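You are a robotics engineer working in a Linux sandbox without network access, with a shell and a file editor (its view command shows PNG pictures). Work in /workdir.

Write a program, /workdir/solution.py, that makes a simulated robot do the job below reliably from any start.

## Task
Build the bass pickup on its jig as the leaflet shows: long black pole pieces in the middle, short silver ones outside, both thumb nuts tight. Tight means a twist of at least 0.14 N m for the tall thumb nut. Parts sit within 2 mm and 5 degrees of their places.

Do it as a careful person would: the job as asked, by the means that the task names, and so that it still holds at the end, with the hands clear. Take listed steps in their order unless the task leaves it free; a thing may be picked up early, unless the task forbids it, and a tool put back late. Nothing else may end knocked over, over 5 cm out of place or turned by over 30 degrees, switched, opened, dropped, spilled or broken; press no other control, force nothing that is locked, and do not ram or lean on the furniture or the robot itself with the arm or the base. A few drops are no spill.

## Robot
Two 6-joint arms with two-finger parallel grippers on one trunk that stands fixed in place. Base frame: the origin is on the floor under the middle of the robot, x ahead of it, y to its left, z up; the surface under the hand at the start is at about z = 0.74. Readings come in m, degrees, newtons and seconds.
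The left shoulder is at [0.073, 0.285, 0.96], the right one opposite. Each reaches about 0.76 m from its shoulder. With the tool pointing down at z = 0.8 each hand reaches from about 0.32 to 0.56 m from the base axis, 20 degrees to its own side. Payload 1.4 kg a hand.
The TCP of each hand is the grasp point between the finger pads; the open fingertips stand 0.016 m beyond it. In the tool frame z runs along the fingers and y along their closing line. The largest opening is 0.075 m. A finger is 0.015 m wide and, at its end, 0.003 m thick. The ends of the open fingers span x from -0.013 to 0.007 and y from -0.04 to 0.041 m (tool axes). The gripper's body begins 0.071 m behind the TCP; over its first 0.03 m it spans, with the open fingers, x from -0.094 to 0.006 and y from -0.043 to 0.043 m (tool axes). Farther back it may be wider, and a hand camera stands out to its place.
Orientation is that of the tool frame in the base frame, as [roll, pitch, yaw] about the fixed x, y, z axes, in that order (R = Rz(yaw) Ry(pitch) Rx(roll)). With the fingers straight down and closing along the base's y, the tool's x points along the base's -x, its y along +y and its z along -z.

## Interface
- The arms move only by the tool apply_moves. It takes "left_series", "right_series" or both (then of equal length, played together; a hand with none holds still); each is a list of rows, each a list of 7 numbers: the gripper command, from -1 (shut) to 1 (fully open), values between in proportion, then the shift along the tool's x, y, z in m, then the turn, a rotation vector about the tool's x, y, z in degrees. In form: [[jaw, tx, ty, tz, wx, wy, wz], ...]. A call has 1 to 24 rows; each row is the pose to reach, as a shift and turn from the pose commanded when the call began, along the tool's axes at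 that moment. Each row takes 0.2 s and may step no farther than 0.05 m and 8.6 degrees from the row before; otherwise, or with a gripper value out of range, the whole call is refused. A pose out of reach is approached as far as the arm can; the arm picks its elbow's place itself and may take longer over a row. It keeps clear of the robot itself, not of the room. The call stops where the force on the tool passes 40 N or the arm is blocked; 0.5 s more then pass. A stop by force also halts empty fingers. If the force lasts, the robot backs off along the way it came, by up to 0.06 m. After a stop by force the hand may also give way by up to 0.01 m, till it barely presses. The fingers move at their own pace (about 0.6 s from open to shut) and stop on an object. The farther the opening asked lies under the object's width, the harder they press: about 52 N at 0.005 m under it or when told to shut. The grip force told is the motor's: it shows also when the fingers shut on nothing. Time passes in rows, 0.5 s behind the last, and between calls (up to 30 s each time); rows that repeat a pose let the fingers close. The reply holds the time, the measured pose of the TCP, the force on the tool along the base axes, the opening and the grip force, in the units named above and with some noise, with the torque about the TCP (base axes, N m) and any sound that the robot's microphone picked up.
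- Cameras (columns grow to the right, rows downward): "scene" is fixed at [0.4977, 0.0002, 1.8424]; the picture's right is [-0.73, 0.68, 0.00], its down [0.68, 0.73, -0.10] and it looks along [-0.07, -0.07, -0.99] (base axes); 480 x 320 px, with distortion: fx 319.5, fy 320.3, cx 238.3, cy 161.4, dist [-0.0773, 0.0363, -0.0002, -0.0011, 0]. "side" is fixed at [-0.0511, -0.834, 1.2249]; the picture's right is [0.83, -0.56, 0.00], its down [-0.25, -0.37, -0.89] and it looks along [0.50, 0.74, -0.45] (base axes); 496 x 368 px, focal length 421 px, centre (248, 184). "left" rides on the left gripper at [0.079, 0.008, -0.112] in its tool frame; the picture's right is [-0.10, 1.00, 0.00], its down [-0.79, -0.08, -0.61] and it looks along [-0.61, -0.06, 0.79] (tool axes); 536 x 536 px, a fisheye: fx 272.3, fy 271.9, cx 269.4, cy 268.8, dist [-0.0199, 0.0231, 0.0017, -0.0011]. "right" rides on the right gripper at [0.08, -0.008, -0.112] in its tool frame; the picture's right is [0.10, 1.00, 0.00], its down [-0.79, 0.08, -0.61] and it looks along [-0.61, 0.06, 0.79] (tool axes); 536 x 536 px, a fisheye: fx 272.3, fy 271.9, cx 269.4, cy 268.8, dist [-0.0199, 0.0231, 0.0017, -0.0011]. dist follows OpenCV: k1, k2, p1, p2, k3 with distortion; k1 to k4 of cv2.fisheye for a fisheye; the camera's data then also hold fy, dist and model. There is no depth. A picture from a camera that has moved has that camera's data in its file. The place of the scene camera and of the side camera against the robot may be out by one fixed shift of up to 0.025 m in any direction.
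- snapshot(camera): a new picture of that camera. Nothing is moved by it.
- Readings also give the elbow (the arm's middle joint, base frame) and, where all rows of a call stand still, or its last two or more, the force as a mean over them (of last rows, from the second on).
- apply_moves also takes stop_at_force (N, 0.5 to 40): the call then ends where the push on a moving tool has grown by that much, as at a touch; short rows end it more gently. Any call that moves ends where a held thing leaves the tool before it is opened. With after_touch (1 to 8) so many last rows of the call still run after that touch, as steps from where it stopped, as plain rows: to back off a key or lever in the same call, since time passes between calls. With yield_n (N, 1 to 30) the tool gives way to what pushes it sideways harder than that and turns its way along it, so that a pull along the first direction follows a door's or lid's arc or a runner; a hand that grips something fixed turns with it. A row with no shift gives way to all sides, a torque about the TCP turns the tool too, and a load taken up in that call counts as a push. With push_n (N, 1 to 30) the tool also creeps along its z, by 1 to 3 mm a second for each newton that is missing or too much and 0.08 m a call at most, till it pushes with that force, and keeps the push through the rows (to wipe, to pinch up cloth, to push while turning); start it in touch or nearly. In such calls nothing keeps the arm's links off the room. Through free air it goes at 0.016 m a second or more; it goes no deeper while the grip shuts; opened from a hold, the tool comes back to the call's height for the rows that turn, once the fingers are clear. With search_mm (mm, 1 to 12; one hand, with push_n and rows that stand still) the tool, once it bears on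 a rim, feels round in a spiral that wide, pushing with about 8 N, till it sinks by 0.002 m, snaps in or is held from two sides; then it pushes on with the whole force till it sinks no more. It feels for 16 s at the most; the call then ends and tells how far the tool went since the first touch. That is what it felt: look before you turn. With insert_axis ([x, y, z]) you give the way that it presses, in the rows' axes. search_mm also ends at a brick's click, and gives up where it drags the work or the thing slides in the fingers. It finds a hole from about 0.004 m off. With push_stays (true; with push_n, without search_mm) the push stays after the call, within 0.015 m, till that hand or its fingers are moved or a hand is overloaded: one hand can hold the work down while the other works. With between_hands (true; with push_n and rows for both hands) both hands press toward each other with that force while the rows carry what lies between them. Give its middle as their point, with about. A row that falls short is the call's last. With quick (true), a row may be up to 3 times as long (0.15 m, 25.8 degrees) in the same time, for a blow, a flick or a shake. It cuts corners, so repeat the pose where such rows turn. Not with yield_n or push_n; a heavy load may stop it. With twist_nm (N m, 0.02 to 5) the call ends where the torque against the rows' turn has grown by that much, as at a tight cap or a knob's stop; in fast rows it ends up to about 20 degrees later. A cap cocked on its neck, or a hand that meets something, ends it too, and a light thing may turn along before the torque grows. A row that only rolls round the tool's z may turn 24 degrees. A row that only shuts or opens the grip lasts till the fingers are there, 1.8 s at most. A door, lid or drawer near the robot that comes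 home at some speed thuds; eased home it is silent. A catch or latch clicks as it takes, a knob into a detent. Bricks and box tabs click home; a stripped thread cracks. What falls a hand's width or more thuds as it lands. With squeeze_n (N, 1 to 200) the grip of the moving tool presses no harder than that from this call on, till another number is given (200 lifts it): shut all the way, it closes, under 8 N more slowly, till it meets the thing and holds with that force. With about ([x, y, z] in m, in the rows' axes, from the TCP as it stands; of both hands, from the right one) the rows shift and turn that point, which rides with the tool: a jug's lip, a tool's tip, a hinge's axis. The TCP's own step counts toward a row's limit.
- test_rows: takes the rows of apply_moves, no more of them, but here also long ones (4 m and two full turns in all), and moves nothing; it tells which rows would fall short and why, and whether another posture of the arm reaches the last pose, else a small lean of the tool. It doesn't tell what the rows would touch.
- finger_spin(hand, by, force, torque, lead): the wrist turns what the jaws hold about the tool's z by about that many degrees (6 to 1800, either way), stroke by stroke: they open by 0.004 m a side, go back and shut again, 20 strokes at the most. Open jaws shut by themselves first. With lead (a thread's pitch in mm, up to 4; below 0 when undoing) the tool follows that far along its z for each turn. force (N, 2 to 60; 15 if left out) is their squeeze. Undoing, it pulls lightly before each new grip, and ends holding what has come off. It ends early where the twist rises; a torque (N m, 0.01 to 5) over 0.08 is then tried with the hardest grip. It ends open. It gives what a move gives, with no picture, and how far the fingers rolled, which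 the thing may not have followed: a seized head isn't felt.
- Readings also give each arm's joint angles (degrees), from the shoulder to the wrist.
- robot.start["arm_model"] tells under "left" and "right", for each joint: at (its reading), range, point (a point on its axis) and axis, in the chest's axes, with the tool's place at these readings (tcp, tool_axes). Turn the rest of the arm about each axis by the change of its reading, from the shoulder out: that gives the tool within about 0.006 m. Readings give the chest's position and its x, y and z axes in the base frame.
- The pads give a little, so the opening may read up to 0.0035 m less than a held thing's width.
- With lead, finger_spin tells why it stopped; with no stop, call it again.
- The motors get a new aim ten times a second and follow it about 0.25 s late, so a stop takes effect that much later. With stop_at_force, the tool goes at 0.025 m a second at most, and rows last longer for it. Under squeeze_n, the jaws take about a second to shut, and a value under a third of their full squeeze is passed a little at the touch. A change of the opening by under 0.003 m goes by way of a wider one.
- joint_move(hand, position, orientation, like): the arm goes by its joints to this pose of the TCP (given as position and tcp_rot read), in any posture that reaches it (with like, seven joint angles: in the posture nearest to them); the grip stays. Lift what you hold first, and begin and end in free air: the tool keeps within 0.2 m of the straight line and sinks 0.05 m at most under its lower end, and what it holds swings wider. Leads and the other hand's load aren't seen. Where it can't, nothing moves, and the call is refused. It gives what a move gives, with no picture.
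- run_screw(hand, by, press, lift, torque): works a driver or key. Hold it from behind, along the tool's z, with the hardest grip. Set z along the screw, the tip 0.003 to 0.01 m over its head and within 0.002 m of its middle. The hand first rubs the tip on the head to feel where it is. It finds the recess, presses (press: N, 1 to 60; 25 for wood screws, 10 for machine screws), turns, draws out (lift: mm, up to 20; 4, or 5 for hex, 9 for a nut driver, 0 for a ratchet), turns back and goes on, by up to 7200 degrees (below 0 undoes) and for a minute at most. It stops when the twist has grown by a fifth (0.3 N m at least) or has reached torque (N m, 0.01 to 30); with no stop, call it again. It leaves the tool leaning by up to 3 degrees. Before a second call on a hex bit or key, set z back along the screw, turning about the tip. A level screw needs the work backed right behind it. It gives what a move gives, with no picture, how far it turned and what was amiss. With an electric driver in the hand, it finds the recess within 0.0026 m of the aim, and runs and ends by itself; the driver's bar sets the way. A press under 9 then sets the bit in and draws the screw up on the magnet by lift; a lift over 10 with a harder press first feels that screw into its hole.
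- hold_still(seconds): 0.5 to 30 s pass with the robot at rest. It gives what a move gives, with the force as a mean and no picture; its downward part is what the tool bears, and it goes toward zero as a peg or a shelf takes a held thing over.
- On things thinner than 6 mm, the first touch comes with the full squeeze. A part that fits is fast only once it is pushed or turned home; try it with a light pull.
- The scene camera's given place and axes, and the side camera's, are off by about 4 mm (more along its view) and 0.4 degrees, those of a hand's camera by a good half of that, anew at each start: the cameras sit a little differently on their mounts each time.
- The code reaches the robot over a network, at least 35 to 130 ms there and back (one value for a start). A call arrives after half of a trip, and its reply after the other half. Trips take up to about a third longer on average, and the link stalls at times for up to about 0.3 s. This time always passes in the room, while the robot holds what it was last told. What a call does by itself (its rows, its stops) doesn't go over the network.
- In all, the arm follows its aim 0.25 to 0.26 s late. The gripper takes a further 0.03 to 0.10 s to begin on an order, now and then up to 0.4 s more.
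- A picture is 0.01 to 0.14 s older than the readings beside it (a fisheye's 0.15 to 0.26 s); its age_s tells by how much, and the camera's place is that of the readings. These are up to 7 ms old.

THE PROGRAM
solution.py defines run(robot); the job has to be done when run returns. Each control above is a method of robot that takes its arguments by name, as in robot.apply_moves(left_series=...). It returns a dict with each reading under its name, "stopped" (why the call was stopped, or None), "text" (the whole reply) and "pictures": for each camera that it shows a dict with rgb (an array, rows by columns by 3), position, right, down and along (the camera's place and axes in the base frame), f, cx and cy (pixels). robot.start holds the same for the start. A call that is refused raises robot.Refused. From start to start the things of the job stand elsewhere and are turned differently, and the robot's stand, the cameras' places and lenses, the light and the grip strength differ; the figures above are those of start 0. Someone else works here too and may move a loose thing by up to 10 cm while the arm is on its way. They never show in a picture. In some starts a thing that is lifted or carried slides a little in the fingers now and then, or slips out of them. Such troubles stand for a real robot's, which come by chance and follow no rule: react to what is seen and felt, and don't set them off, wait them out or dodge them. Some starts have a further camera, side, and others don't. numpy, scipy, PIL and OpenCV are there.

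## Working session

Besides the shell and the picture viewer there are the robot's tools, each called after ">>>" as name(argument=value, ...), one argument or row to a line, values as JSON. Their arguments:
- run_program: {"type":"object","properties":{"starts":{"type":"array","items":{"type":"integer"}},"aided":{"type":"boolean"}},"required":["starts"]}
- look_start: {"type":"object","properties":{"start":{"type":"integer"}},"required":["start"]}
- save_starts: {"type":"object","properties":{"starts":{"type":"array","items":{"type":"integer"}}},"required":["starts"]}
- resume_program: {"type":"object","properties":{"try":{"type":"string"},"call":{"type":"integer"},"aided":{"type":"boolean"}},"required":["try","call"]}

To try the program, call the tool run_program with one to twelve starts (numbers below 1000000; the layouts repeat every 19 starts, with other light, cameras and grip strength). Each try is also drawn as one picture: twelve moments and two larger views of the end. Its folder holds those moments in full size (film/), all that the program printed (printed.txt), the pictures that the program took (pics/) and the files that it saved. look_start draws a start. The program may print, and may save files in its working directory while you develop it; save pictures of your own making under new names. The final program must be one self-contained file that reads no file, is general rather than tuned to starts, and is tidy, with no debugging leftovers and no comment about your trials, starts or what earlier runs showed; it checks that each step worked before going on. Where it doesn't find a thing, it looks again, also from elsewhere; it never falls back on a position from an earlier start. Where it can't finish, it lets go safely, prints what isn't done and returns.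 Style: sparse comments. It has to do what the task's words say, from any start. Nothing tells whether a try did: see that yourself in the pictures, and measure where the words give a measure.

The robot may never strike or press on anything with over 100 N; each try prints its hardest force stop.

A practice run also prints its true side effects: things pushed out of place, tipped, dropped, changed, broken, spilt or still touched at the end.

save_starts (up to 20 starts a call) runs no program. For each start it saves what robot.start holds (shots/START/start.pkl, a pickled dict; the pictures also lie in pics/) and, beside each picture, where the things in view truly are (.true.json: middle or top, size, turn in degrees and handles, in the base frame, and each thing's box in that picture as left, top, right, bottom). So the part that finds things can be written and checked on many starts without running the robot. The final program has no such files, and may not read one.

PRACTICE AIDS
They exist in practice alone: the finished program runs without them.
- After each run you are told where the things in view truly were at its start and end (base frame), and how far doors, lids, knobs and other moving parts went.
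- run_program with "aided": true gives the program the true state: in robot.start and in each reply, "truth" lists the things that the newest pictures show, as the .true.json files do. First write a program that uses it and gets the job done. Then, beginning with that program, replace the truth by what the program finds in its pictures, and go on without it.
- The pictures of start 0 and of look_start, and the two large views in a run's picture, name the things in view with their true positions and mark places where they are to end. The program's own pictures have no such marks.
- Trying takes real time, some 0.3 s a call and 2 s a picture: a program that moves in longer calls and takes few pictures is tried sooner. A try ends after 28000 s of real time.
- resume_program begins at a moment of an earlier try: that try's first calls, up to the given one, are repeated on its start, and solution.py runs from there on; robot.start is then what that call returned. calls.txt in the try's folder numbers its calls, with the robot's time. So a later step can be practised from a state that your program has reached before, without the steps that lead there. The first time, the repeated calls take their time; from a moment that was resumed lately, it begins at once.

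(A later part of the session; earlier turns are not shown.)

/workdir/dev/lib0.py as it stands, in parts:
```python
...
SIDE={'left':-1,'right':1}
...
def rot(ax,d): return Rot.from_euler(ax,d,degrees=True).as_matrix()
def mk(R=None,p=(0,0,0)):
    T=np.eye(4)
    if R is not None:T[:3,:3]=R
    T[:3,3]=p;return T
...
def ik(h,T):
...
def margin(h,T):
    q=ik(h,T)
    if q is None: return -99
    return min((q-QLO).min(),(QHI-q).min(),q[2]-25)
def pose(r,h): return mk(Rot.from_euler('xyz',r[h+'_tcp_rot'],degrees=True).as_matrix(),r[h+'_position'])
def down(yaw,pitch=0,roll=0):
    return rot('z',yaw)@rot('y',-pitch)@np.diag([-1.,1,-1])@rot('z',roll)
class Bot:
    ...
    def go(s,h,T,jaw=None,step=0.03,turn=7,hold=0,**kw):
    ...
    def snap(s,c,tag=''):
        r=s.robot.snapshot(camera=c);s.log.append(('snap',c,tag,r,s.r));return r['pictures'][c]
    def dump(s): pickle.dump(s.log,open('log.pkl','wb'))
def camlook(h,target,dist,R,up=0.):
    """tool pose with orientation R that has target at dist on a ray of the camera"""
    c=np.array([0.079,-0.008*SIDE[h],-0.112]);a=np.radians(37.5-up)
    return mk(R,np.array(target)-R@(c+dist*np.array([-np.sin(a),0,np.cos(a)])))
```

View /workdir/v/a.png

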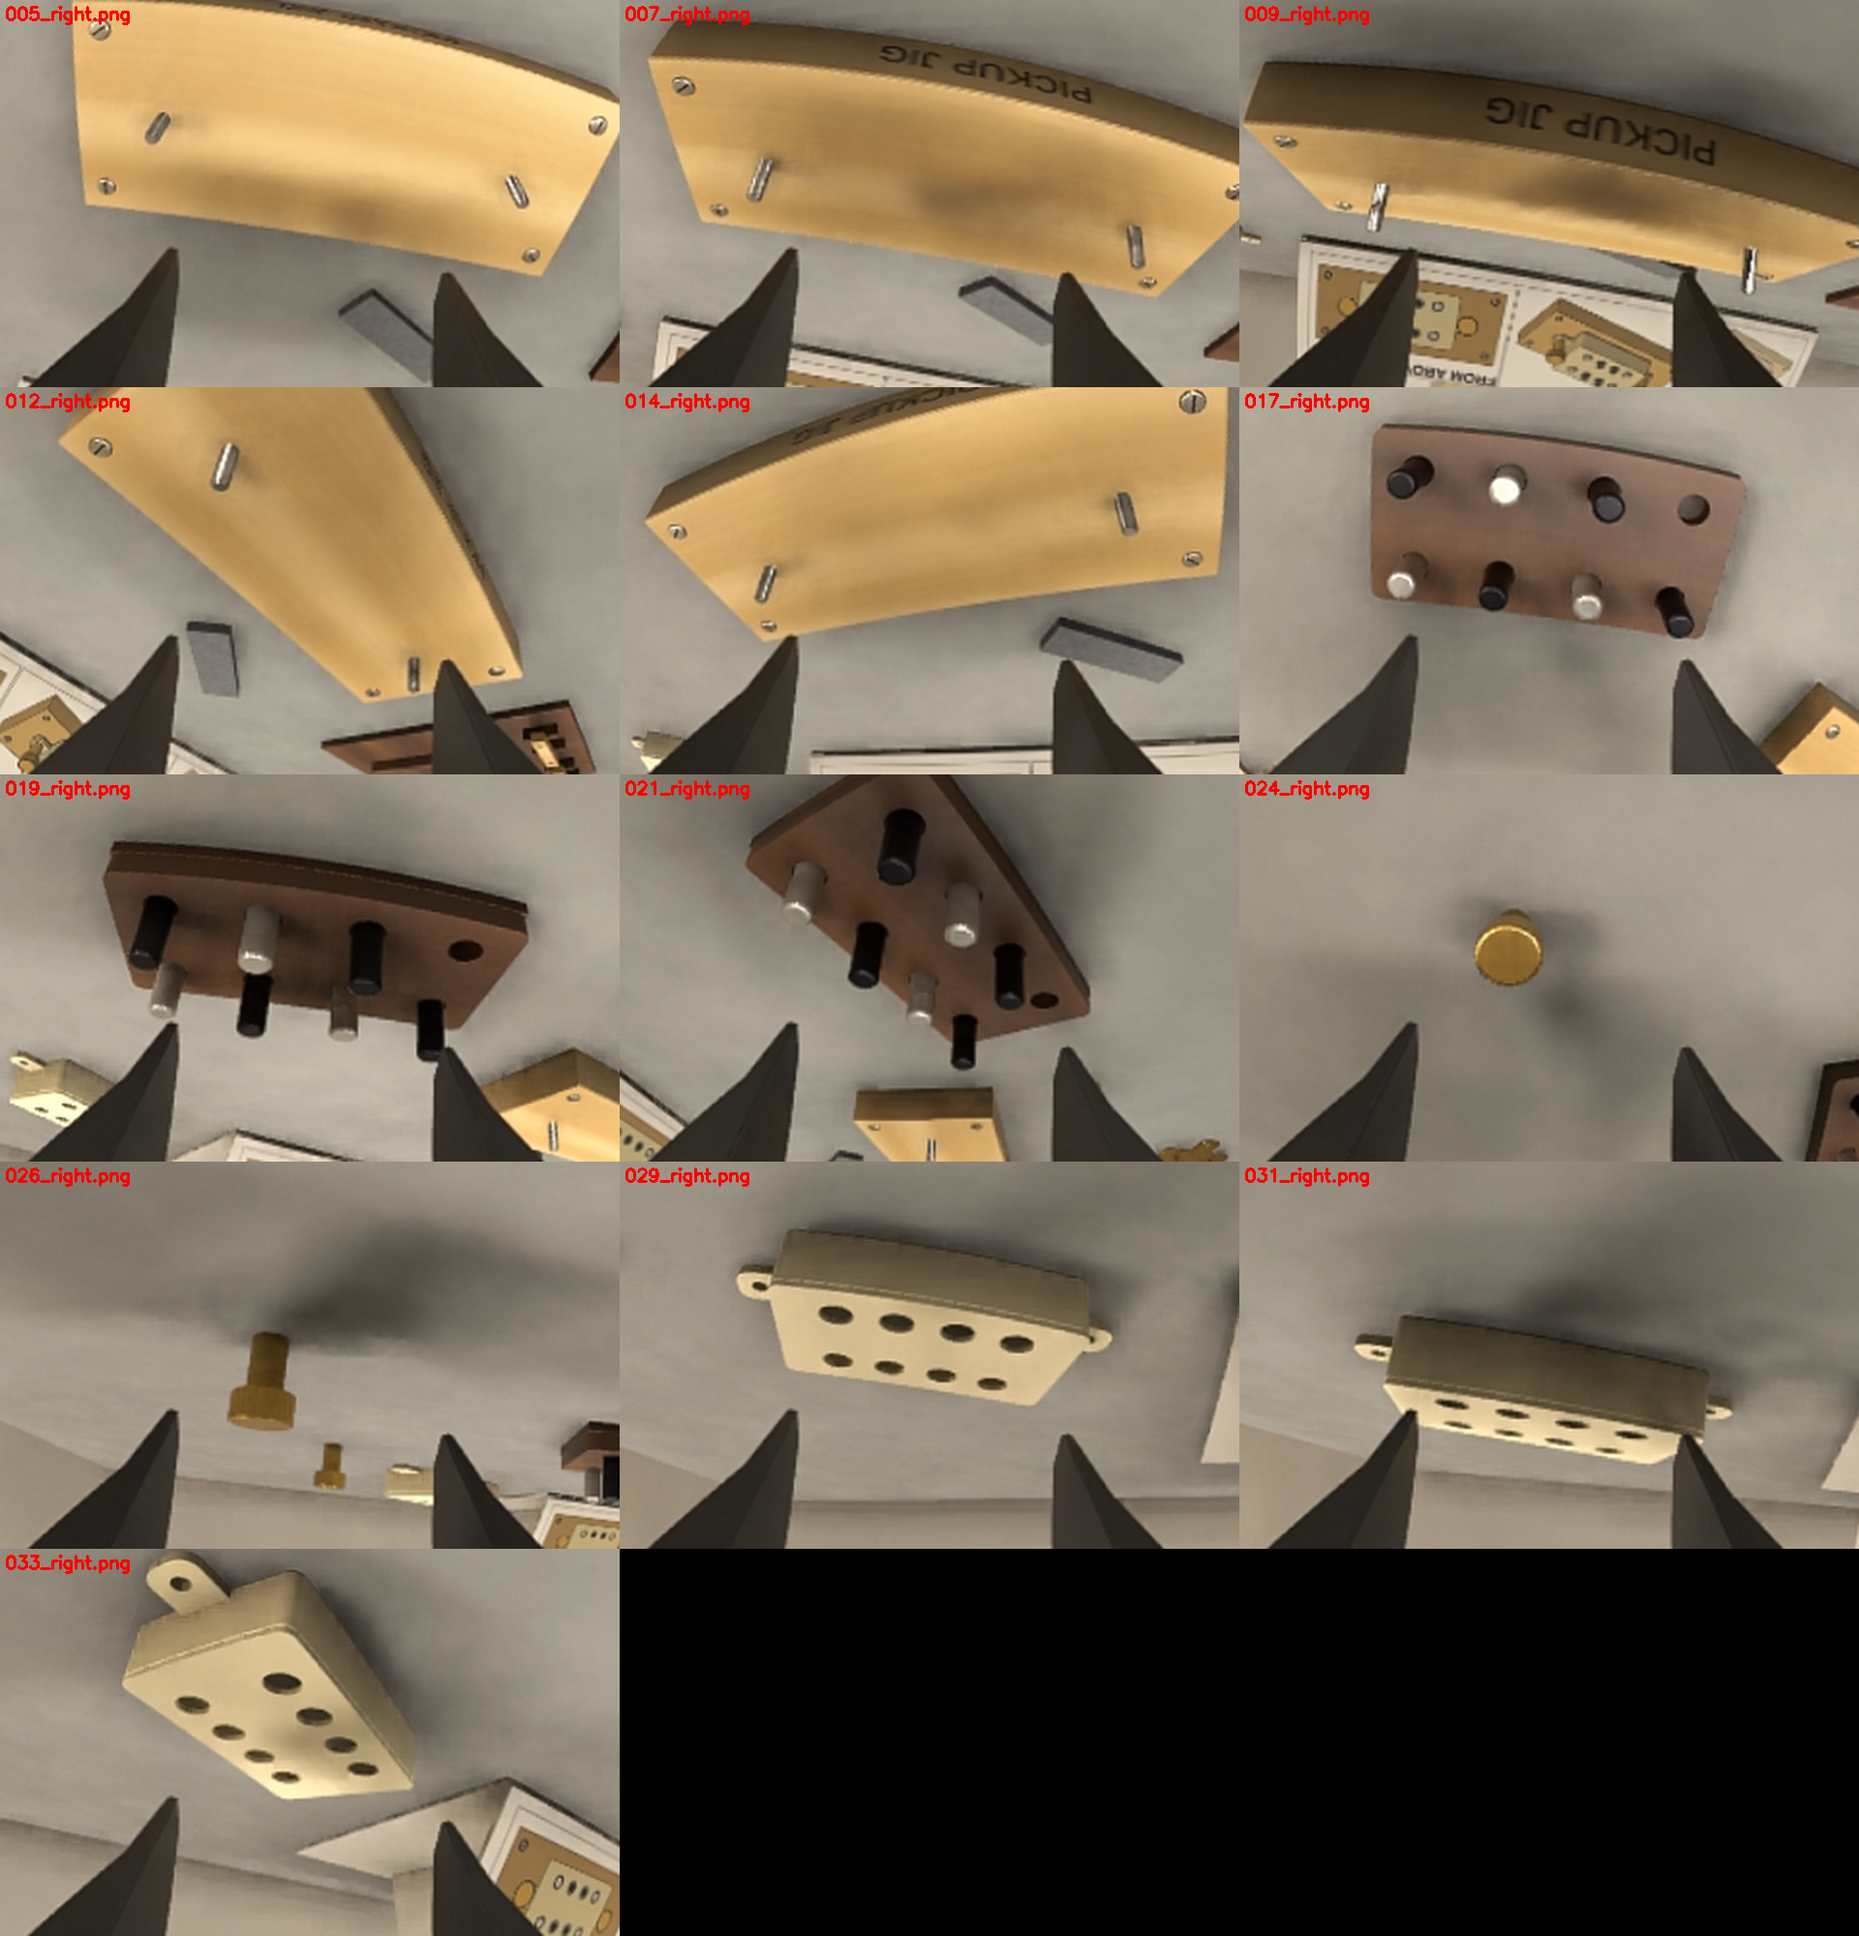

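View /workdir/v/b.png

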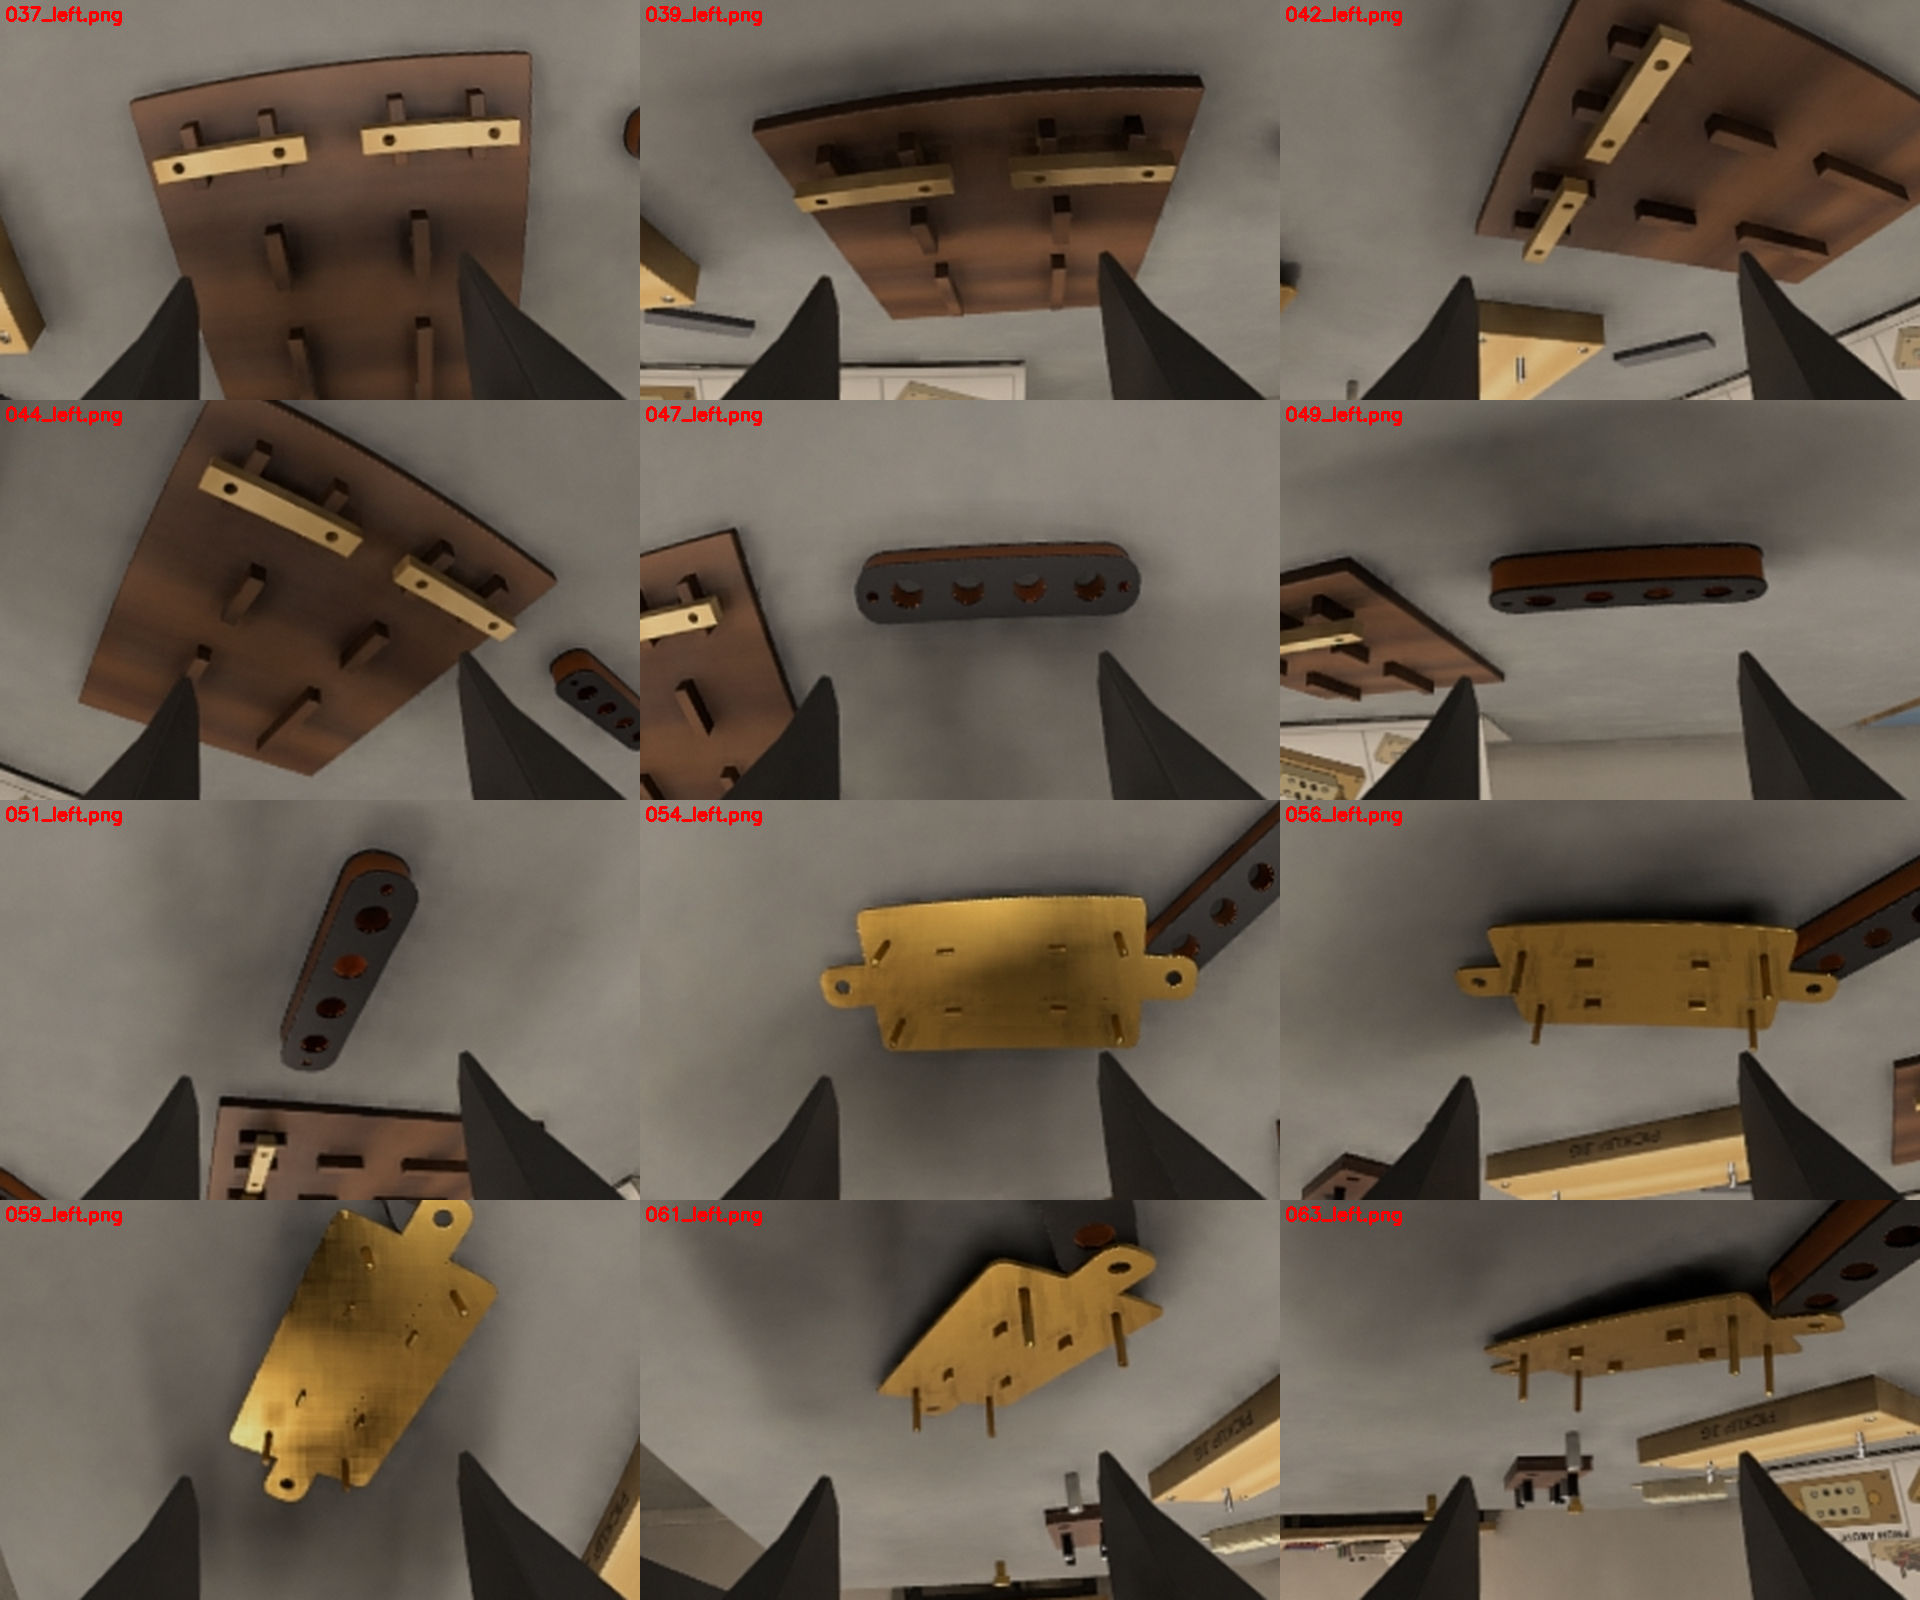

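View /workdir/v/c.png

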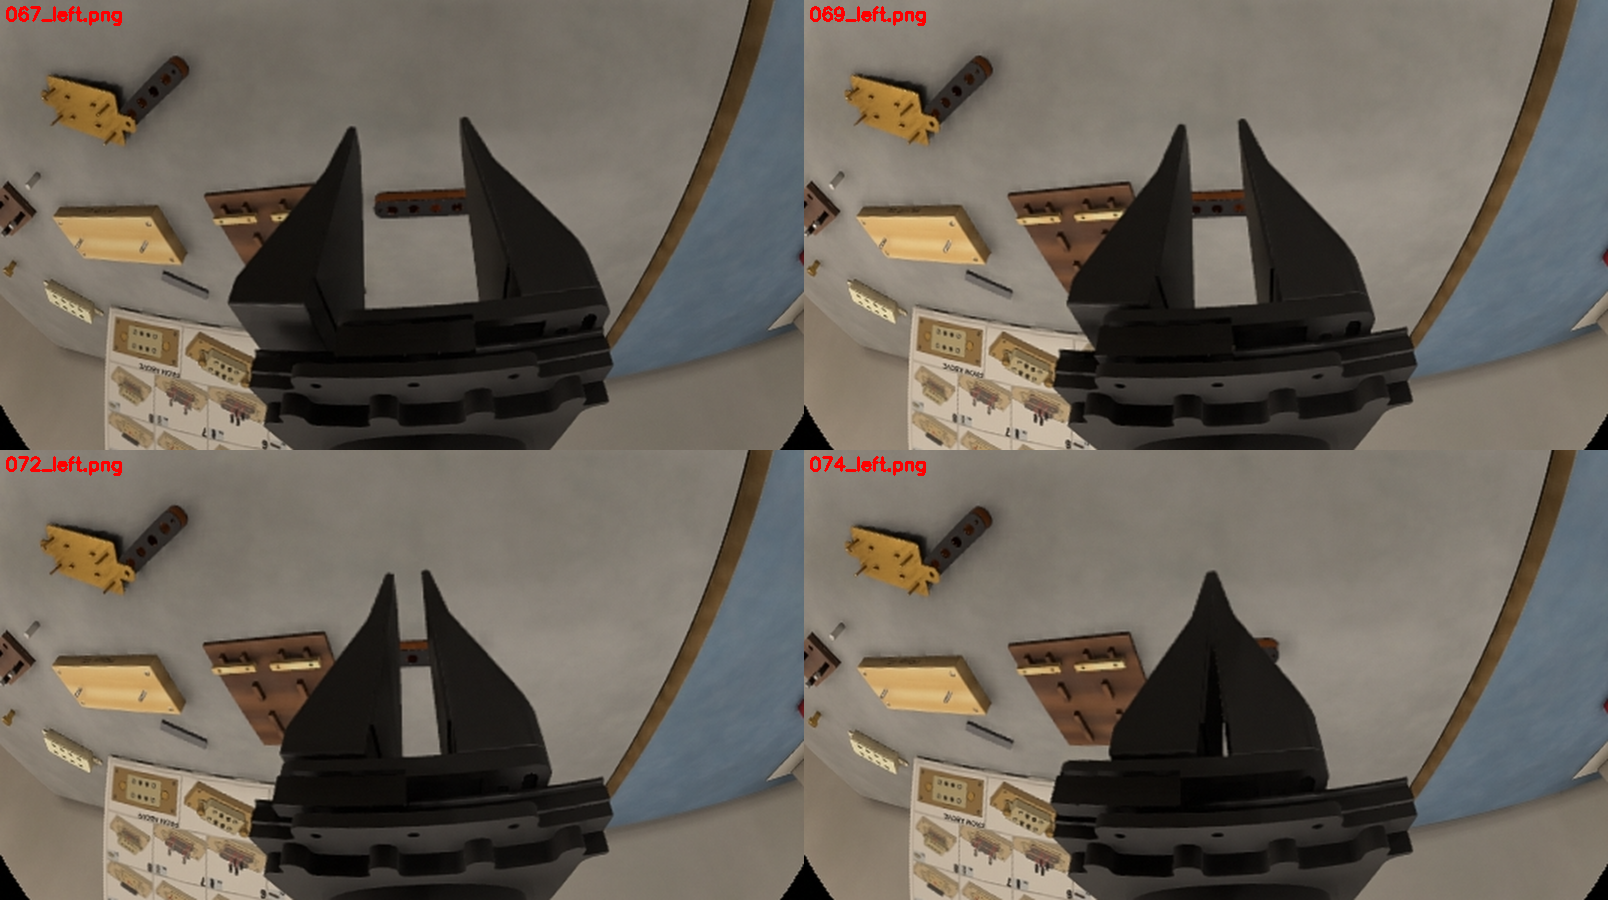

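```bash
cd /workdir; ls -l --time-style=full-iso runs/005_start0 | head; ls -l --time-style=full-iso runs/005_start0/pics/*.png | sed -n '1p;5,8p;$p' | cut -c30-; cd dev; cat > e3.py <<'E'
def run(robot):
    b=Bot(robot)
    h='right'
    b.go('left',mk(down(0),[0.3,0.35,0.95]))
    b.go(h,mk(down(20,10),[0.42,-0.2,0.9]))
    T=mk(down(20,20),[0.515,-0.085,0.80])
    b.go(h,T);b.go(h,T,hold=3)
    t0=time.time();s0=b.r['time_s']
    for ax in range(3):
        off=np.zeros(3)
        for d in [1.5]*5+[-1.5]*10+[1.5]*5:
            off[ax]+=d/1000
            b.go(h,mk(T[:3,:3],T[:3,3]+off))
    print('real',time.time()-t0,'sim',b.r['time_s']-s0)
    b.dump()
E
cat lib0.py e3.py > ../solution.py
```

```text
total 28668
-rw-r--r-- 1 agent agent     1260 1970-01-01 00:00:00.000000000 +0000 calls.txt
drwxr-xr-x 2 agent agent     4096 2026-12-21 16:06:16.139952014 +0000 film
-rw-r--r-- 1 agent agent  1366957 1970-01-01 00:00:00.000000000 +0000 film.png
-rw-r--r-- 1 agent agent 27962100 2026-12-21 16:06:08.635951700 +0000 log.pkl
drwxr-xr-x 2 agent agent     4096 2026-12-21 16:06:08.562468236 +0000 pics
-rw-r--r-- 1 agent agent     3795 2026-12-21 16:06:07.063951634 +0000 printed.txt
-rw-r--r-- 1 agent agent     4481 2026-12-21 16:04:32.675407996 +0000 solution.py
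65 1970-01-01 00:00:00.000000000 +0000 runs/005_start0/pics/000_left.png
86 1970-01-01 00:00:00.000000000 +0000 runs/005_start0/pics/005_right.png
43 1970-01-01 00:00:00.000000000 +0000 runs/005_start0/pics/007_right.png
47 1970-01-01 00:00:00.000000000 +0000 runs/005_start0/pics/009_right.png
85 1970-01-01 00:00:00.000000000 +0000 runs/005_start0/pics/012_right.png
99 1970-01-01 00:00:00.000000000 +0000 runs/005_start0/pics/074_left.png
```

>>> run_program(
  starts=[0],
)

```text
start 0: the program ran to its end; ended at 57 s after 64 calls; force stops 0; side effects: none; picture: runs/006_start0/film.png
truly, at the start (base frame, m): pickup base plate middle [0.33, -0.014, 0.757], turned 71.0 degrees; ferrite bar middle [0.607, -0.028, 0.743], turned -126.0 degrees; maple spacer middle [0.462, 0.18, 0.757], turned 3.0 degrees; pickup coil middle [0.328, 0.077, 0.746], turned -64.0 degrees; maple spacer middle [0.466, 0.116, 0.757], turned 3.0 degrees; pickup coil middle [0.464, 0.296, 0.746], turned -90.0 degrees; short pole piece middle [0.405, -0.171, 0.752], turned -15.0 degrees; long pole piece middle [0.44, -0.298, 0.759], turned -69.0 degrees; long pole piece middle [0.461, -0.354, 0.759], turned -69.0 degrees; short pole piece middle [0.45, -0.326, 0.757], turned -69.0 degrees; short pole piece middle [0.472, -0.286, 0.757], turned -69.0 degrees; long pole piece middle [0.461, -0.258, 0.759], turned -69.0 degrees; long pole piece middle [0.482, -0.314, 0.759], turned -69.0 degrees; short pole piece middle [0.493, -0.342, 0.757], turned -69.0 degrees; pickup shell middle [0.69, -0.354, 0.751], turned 54.0 degrees; tall thumb nut middle [0.423, -0.515, 0.754], turned -147.0 degrees
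truly, at the end (base frame, m): pickup base plate middle [0.33, -0.014, 0.757], turned 71.0 degrees; ferrite bar middle [0.607, -0.028, 0.743], turned -126.0 degrees; maple spacer middle [0.462, 0.18, 0.757], turned 3.0 degrees; pickup coil middle [0.328, 0.077, 0.746], turned -64.0 degrees; maple spacer middle [0.466, 0.116, 0.757], turned 3.0 degrees; pickup coil middle [0.464, 0.296, 0.746], turned -90.0 degrees; short pole piece middle [0.405, -0.171, 0.752], turned -15.0 degrees; long pole piece middle [0.44, -0.298, 0.759], turned -69.0 degrees; long pole piece middle [0.461, -0.354, 0.759], turned -69.0 degrees; short pole piece middle [0.45, -0.326, 0.757], turned -69.0 degrees; short pole piece middle [0.472, -0.286, 0.757], turned -69.0 degrees; long pole piece middle [0.461, -0.258, 0.759], turned -69.0 degrees; long pole piece middle [0.482, -0.314, 0.759], turned -69.0 degrees; short pole piece middle [0.493, -0.342, 0.757], turned -69.0 degrees; pickup shell middle [0.69, -0.354, 0.751], turned 54.0 degrees; tall thumb nut middle [0.423, -0.515, 0.754], turned -147.0 degrees
 0.9  0. ] F [0.3, 0.6, -0.3] 0.0752 None []
go right 39.9 [ 0.515  -0.0865  0.8   ] err [-3.4 -1.9 -5.8] [-0.3  0.9  0. ] F [0.4, -0.6, -0.4] 0.0752 None []
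go right 40.7 [ 0.515 -0.085  0.8  ] err [-3.4 -2.6 -5.7] [-0.3  0.8  0.1] F [-0.6, -0.4, -0.6] 0.0752 None []
go right 41.5 [ 0.515  -0.085   0.8015] err [-2.5 -2.1 -6. ] [-0.2  0.8  0.1] F [-1.6, -0.7, -0.3] 0.0752 None []
go right 42.3 [ 0.515 -0.085  0.803] err [-1.5 -1.3 -4.9] [-0.1  0.6  0.1] F [1.7, 0.8, -0.5] 0.0752 None []
go right 43.1 [ 0.515  -0.085   0.8045] err [-2.  -1.6 -6.4] [-0.2  0.8  0.1] F [-1.1, -1.2, 0.0] 0.0752 None []
go right 43.9 [ 0.515 -0.085  0.806] err [-2.2 -2.  -7.7] [-0.2  0.9  0.1] F [-1.2, 0.1, -1.0] 0.0752 None []
go right 44.7 [ 0.515  -0.085   0.8075] err [-1.6 -2.1 -7.5] [-0.2  0.8  0. ] F [1.3, 0.1, -1.7] 0.0752 None []
go right 45.5 [ 0.515 -0.085  0.806] err [-1.6 -1.4 -6.4] [-0.2  0.8  0.1] F [1.3, -0.3, -0.6] 0.0752 None []
go right 46.2 [ 0.515  -0.085   0.8045] err [-1.5 -1.5 -5. ] [-0.2  0.8  0.1] F [-0.5, -0.5, -1.2] 0.0752 None []
go right 47.0 [ 0.515 -0.085  0.803] err [-1.6 -1.3 -3.5] [-0.2  0.8  0.1] F [-0.3, 0.5, 0.6] 0.0752 None []
go right 47.8 [ 0.515  -0.085   0.8015] err [-0.4 -0.9 -1.6] [-0.1  0.5  0.1] F [1.8, 0.2, 0.2] 0.0752 None []
go right 48.6 [ 0.515 -0.085  0.8  ] err [-0.3 -0.9 -0.1] [-0.1  0.5  0.1] F [1.5, 0.2, -1.0] 0.0752 None []
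go right 49.4 [ 0.515  -0.085   0.7985] err [-0.1 -0.4  1.3] [-0.   0.4  0.1] F [0.2, 0.5, 1.3] 0.0752 None []
go right 50.2 [ 0.515 -0.085  0.797] err [1.1 0.1 2.7] [0.1 0.1 0.1] F [-0.4, 0.2, -0.2] 0.0752 None []
go right 51.0 [ 0.515  -0.085   0.7955] err [ 0.3 -0.2  2.2] [0.1 0.1 0.1] F [0.3, -1.1, 0.4] 0.0752 None []
go right 51.8 [ 0.515 -0.085  0.794] err [1.5 0.1 4.1] [ 0.1 -0.1  0.1] F [0.2, -0.6, 0.9] 0.0752 None []
go right 52.6 [ 0.515  -0.085   0.7925] err [2.5 0.3 5.4] [ 0.3 -0.2  0.1] F [-0.2, -0.9, -0.1] 0.0752 None []
go right 53.4 [ 0.515 -0.085  0.794] err [2.5 0.5 4. ] [ 0.3 -0.3  0.1] F [0.4, 0.1, 0.6] 0.0752 None []
go right 54.2 [ 0.515  -0.085   0.7955] err [ 1.9 -0.1  2.1] [ 0.3 -0.2  0.1] F [0.3, 1.1, 0.2] 0.0752 None []
go right 55.0 [ 0.515 -0.085  0.797] err [ 1.8 -0.2  0.5] [ 0.2 -0.1  0.1] F [-1.0, 0.7, -0.3] 0.0752 None []
go right 55.8 [ 0.515  -0.085   0.7985] err [ 1.7 -0.4 -0.8] [ 0.2 -0.1  0.1] F [0.6, -0.4, -0.3] 0.0752 None []
go right 56.6 [ 0.515 -0.085  0.8  ] err [ 0.8 -0.6 -2.5] [0.1 0.  0. ] F [-0.4, -0.3, -0.1] 0.0752 None []
real 37.33589577674866 sim 48.2
```

```bash
cd /workdir/dev; cat > o4.py <<'E'
from base import *
from lib0 import *
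L=pickle.load(open('../runs/006_start0/log.pkl','rb'))
T0=None
for e in L[3:]:
    if e[0]=='go':
        _,h,T,r=e
        if T0 is None:T0=T
        M=pose(r,h);qc=ik(h,T);qm=ik(h,M)
        print(((T[:3,3]-T0[:3,3])*1e3).round(1),((M[:3,3]-T0[:3,3])*1e3).round(1),(qc-ik(h,T0)).round(2),(qm-qc).round(2))
print(ik(h,T0))
E
python3 o4.py | awk 'NR<=43 || NR>62' | tr -s ' '
```

```text
[0. 0. 0.] [-2.6 -5.1 3.7] [0. 0. 0. 0. 0. 0.] [-0.5 -1.23 1.35 0.03 -0.49 -0.74]
[0. 0. 0.] [-2.6 -5. 3.8] [0. 0. 0. 0. 0. 0.] [-0.49 -1.22 1.33 0.06 -0.52 -0.83]
[1.5 0. 0. ] [-0.6 -4. 2.9] [-0.08 0.32 -0.6 0.28 -0.03 -0.07] [-0.4 -1.13 1.41 -0.31 -0.44 -0.66]
[3. 0. 0.] [ 2.5 -2.7 3.5] [-0.15 0.65 -1.22 0.56 -0.05 -0.14] [-0.33 -0.99 1.05 -0.4 -0.39 -0.6 ]
[4.5 0. 0. ] [ 4.5 -1.5 3.1] [-0.23 0.98 -1.83 0.84 -0.08 -0.21] [-0.22 -0.82 0.85 -0.46 -0.28 -0.31]
[6. 0. 0.] [ 5.9 -0.8 3.1] [-0.3 1.32 -2.46 1.13 -0.1 -0.28] [-0.13 -0.87 0.97 -0.62 -0.24 -0.24]
[7.5 0. 0. ] [7.7 0.1 4.3] [-0.37 1.65 -3.09 1.43 -0.13 -0.35] [-0.09 -0.91 0.79 -0.5 -0.31 -0.19]
[6. 0. 0.] [ 7.9 -0.1 4.4] [-0.3 1.32 -2.46 1.13 -0.1 -0.28] [-0.19 -0.56 0.1 -0.17 -0.35 -0.29]
[4.5 0. 0. ] [7.4 0. 4.2] [-0.23 0.98 -1.83 0.84 -0.08 -0.21] [-0.23 -0.21 -0.52 0.2 -0.37 -0.33]
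[3. 0. 0.] [ 3.7 -1.5 0.5] [-0.15 0.65 -1.22 0.56 -0.05 -0.14] [-0.27 0.13 -0.39 0.44 -0.34 -0.34]
[1.5 0. 0. ] [ 1.4 -2.4 -2.1] [-0.08 0.32 -0.6 0.28 -0.03 -0.07] [-0.34 0.46 -0.45 0.56 -0.4 -0.4 ]
[0. 0. 0.] [-1.2 -2.7 -4.9] [0. 0. 0. 0. 0. 0.] [-0.33 0.72 -0.3 0.45 -0.42 -0.37]
[-1.5 0. 0. ] [-3.6 -2.9 -6.9] [ 0.08 -0.32 0.6 -0.27 0.03 0.07] [-0.31 0.87 -0.13 0.33 -0.43 -0.35]
[-3. 0. 0.] [-4.8 -2.8 -6.8] [ 0.15 -0.64 1.19 -0.55 0.05 0.14] [-0.31 0.94 -0.27 0.4 -0.43 -0.36]
[-4.5 0. 0. ] [-6. -2.5 -7.6] [ 0.23 -0.96 1.78 -0.82 0.08 0.22] [-0.3 1.19 -0.57 0.54 -0.44 -0.34]
[-6. 0. 0.] [-7.8 -1.6 -7.2] [ 0.31 -1.27 2.36 -1.08 0.1 0.29] [-0.19 1.09 -0.46 0.43 -0.4 -0.24]
[-7.5 0. 0. ] [-8.9 -1.5 -6.9] [ 0.38 -1.58 2.94 -1.34 0.13 0.36] [-0.2 1.25 -0.83 0.75 -0.41 -0.25]
[-6. 0. 0.] [-8.9 -1.7 -6.8] [ 0.31 -1.27 2.36 -1.08 0.1 0.29] [-0.14 0.82 -0.04 0.29 -0.38 -0.19]
[-4.5 0. 0. ] [-8.8 -1.8 -7. ] [ 0.23 -0.96 1.78 -0.82 0.08 0.22] [-0.08 0.62 0.35 0.2 -0.37 -0.14]
[-3. 0. 0.] [-7.7 -1.5 -6.2] [ 0.15 -0.64 1.19 -0.55 0.05 0.14] [-0.03 0.31 0.77 -0.1 -0.33 -0.09]
[-1.5 0. 0. ] [-3.5 -0.1 -1.9] [ 0.08 -0.32 0.6 -0.27 0.03 0.07] [-0.02 -0.02 0.45 -0.16 -0.33 -0.01]
[0. 0. 0.] [-0.4 1. 1.7] [0. 0. 0. 0. 0. 0.] [ 0.03 -0.34 0.27 -0.15 -0.27 0.02]
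[0. 1.5 0. ] [-0.1 2.2 2.6] [ 0.16 0.16 -0.29 0.14 0.05 0.15] [-0.05 -0.49 0.34 -0.19 -0.39 -0.05]
[0. 3. 0.] [1. 3.2 3.3] [ 0.32 0.31 -0.59 0.28 0.11 0.3 ] [-0.15 -0.46 0.13 -0.12 -0.45 -0.25]
[0. 4.5 0. ] [1.5 4.1 4.1] [ 0.48 0.47 -0.88 0.43 0.16 0.45] [-0.24 -0.57 0.18 -0.15 -0.43 -0.24]
[0. 6. 0.] [1.1 4.7 3.5] [ 0.63 0.63 -1.19 0.57 0.22 0.6 ] [-0.31 -0.61 0.38 -0.21 -0.47 -0.31]
[0. 7.5 0. ] [1.5 6.7 3.1] [ 0.79 0.8 -1.49 0.72 0.27 0.74] [-0.28 -0.44 0.16 -0.16 -0.45 -0.28]
[0. 6. 0.] [1.6 6.7 3.3] [ 0.63 0.63 -1.19 0.57 0.22 0.6 ] [-0.13 -0.27 -0.21 0.04 -0.4 -0.14]
[0. 4.5 0. ] [1.8 6.5 3.5] [ 0.48 0.47 -0.88 0.43 0.16 0.45] [-0. -0.11 -0.57 0.24 -0.36 -0.02]
[0. 3. 0.] [2.5 4.9 3.4] [ 0.32 0.31 -0.59 0.28 0.11 0.3 ] [-0.04 0.04 -0.82 0.35 -0.31 0.13]
[0. 1.5 0. ] [1.3 4. 2.2] [ 0.16 0.16 -0.29 0.14 0.05 0.15] [ 0.08 0.13 -0.74 0.38 -0.28 0.25]
[0. 0. 0.] [0.5 2.8 0.7] [0. 0. 0. 0. 0. 0.] [ 0.17 0.41 -0.95 0.62 -0.18 0.35]
[ 0. -1.5 0. ] [-0.5 1.7 -0.4] [-0.16 -0.15 0.29 -0.14 -0.05 -0.15] [ 0.26 0.52 -0.91 0.68 -0.17 0.44]
[ 0. -3. 0.] [-1.6 1.1 -1.6] [-0.32 -0.31 0.57 -0.28 -0.11 -0.3 ] [ 0.41 0.57 -0.73 0.56 -0.13 0.58]
[ 0. -4.5 0. ] [-2.3 -1.2 -3.1] [-0.48 -0.46 0.86 -0.41 -0.16 -0.45] [ 0.38 0.75 -0.77 0.71 -0.06 0.57]
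[ 0. -6. 0.] [-1.8 -3.5 -4.4] [-0.64 -0.61 1.14 -0.55 -0.22 -0.6 ] [ 0.3 0.99 -0.91 0.73 0. 0.5 ]
[ 0. -7.5 0. ] [-2.5 -5.4 -5.7] [-0.8 -0.76 1.41 -0.68 -0.27 -0.75] [ 0.29 1.1 -0.83 0.74 -0.02 0.49]
[ 0. -6. 0.] [-2.9 -5. -6.2] [-0.64 -0.61 1.14 -0.55 -0.22 -0.6 ] [ 0.22 0.96 -0.45 0.5 0.03 0.33]
[ 0. -4.5 0. ] [-2.9 -4.9 -6. ] [-0.48 -0.46 0.86 -0.41 -0.16 -0.45] [ 0.07 0.8 -0.2 0.41 -0.03 0.19]
[ 0. -3. 0.] [-3.2 -4. -5.9] [-0.32 -0.31 0.57 -0.28 -0.11 -0.3 ] [ 0.02 0.67 0.02 0.31 -0.08 0.05]
[ 0. -1.5 0. ] [-3.4 -3.4 -5.8] [-0.16 -0.15 0.29 -0.14 -0.05 -0.15] [-0.06 0.52 0.27 0.21 -0.11 -0.03]
[0. 0. 0.] [-3.4 -2.6 -5.7] [0. 0. 0. 0. 0. 0.] [-0.14 0.34 0.59 -0.04 -0.16 -0.2 ]
[0. 0. 1.5] [-2.5 -2.1 -4.5] [ 0. -0.13 -0.12 0.25 0. 0. ] [-0.16 0.51 0.37 -0.1 -0.26 -0.22]
[25.4603 51.0008 72.512 36.5707 91.865 5.1328]
```

```bash
cd /workdir/dev; cat > e4.py <<'E'
JIG={0.5453:(0.436,-0.053),0.6951:(0.506,0.02),0.6569:(0.457,0.128)}
def run(robot):
    t0=time.time();print('T',t0)
    b=Bot(robot)
    J=np.array([*JIG[round(float(robot.start['pictures']['scene']['position'][0]),4)],0.76])
    rng=np.random.default_rng(1)
    for h in SIDE: b.go(h,mk(down(0),[0.3,-0.35*SIDE[h],0.95]))
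    for h in SIDE:
        s=SIDE[h]
        b.go(h,mk(down(20*s,15),[0.42,-0.15*s,0.9]))
        for yaw in(-30,-10,10,30,50,70,90,110,100,80,60,40,20,0):
            for k in range(500):
                T=camlook(h,J+[*rng.uniform(-.03,.03,2),0],rng.uniform(.18,.25),down(yaw*s,rng.uniform(-10,40),0)@rot('x',rng.uniform(-12,12)),rng.uniform(12,25))
                if margin(h,T)>4 and T[2,3]>0.83:break
            else: continue
            b.go(h,T,hold=1);b.snap(h,'jig')
        b.go(h,mk(down(0),[0.3,-0.35*s,0.95]))
    print('T',time.time())
    b.dump()
E
cat lib0.py e4.py > ../solution.py
```

```text
(no output)
```

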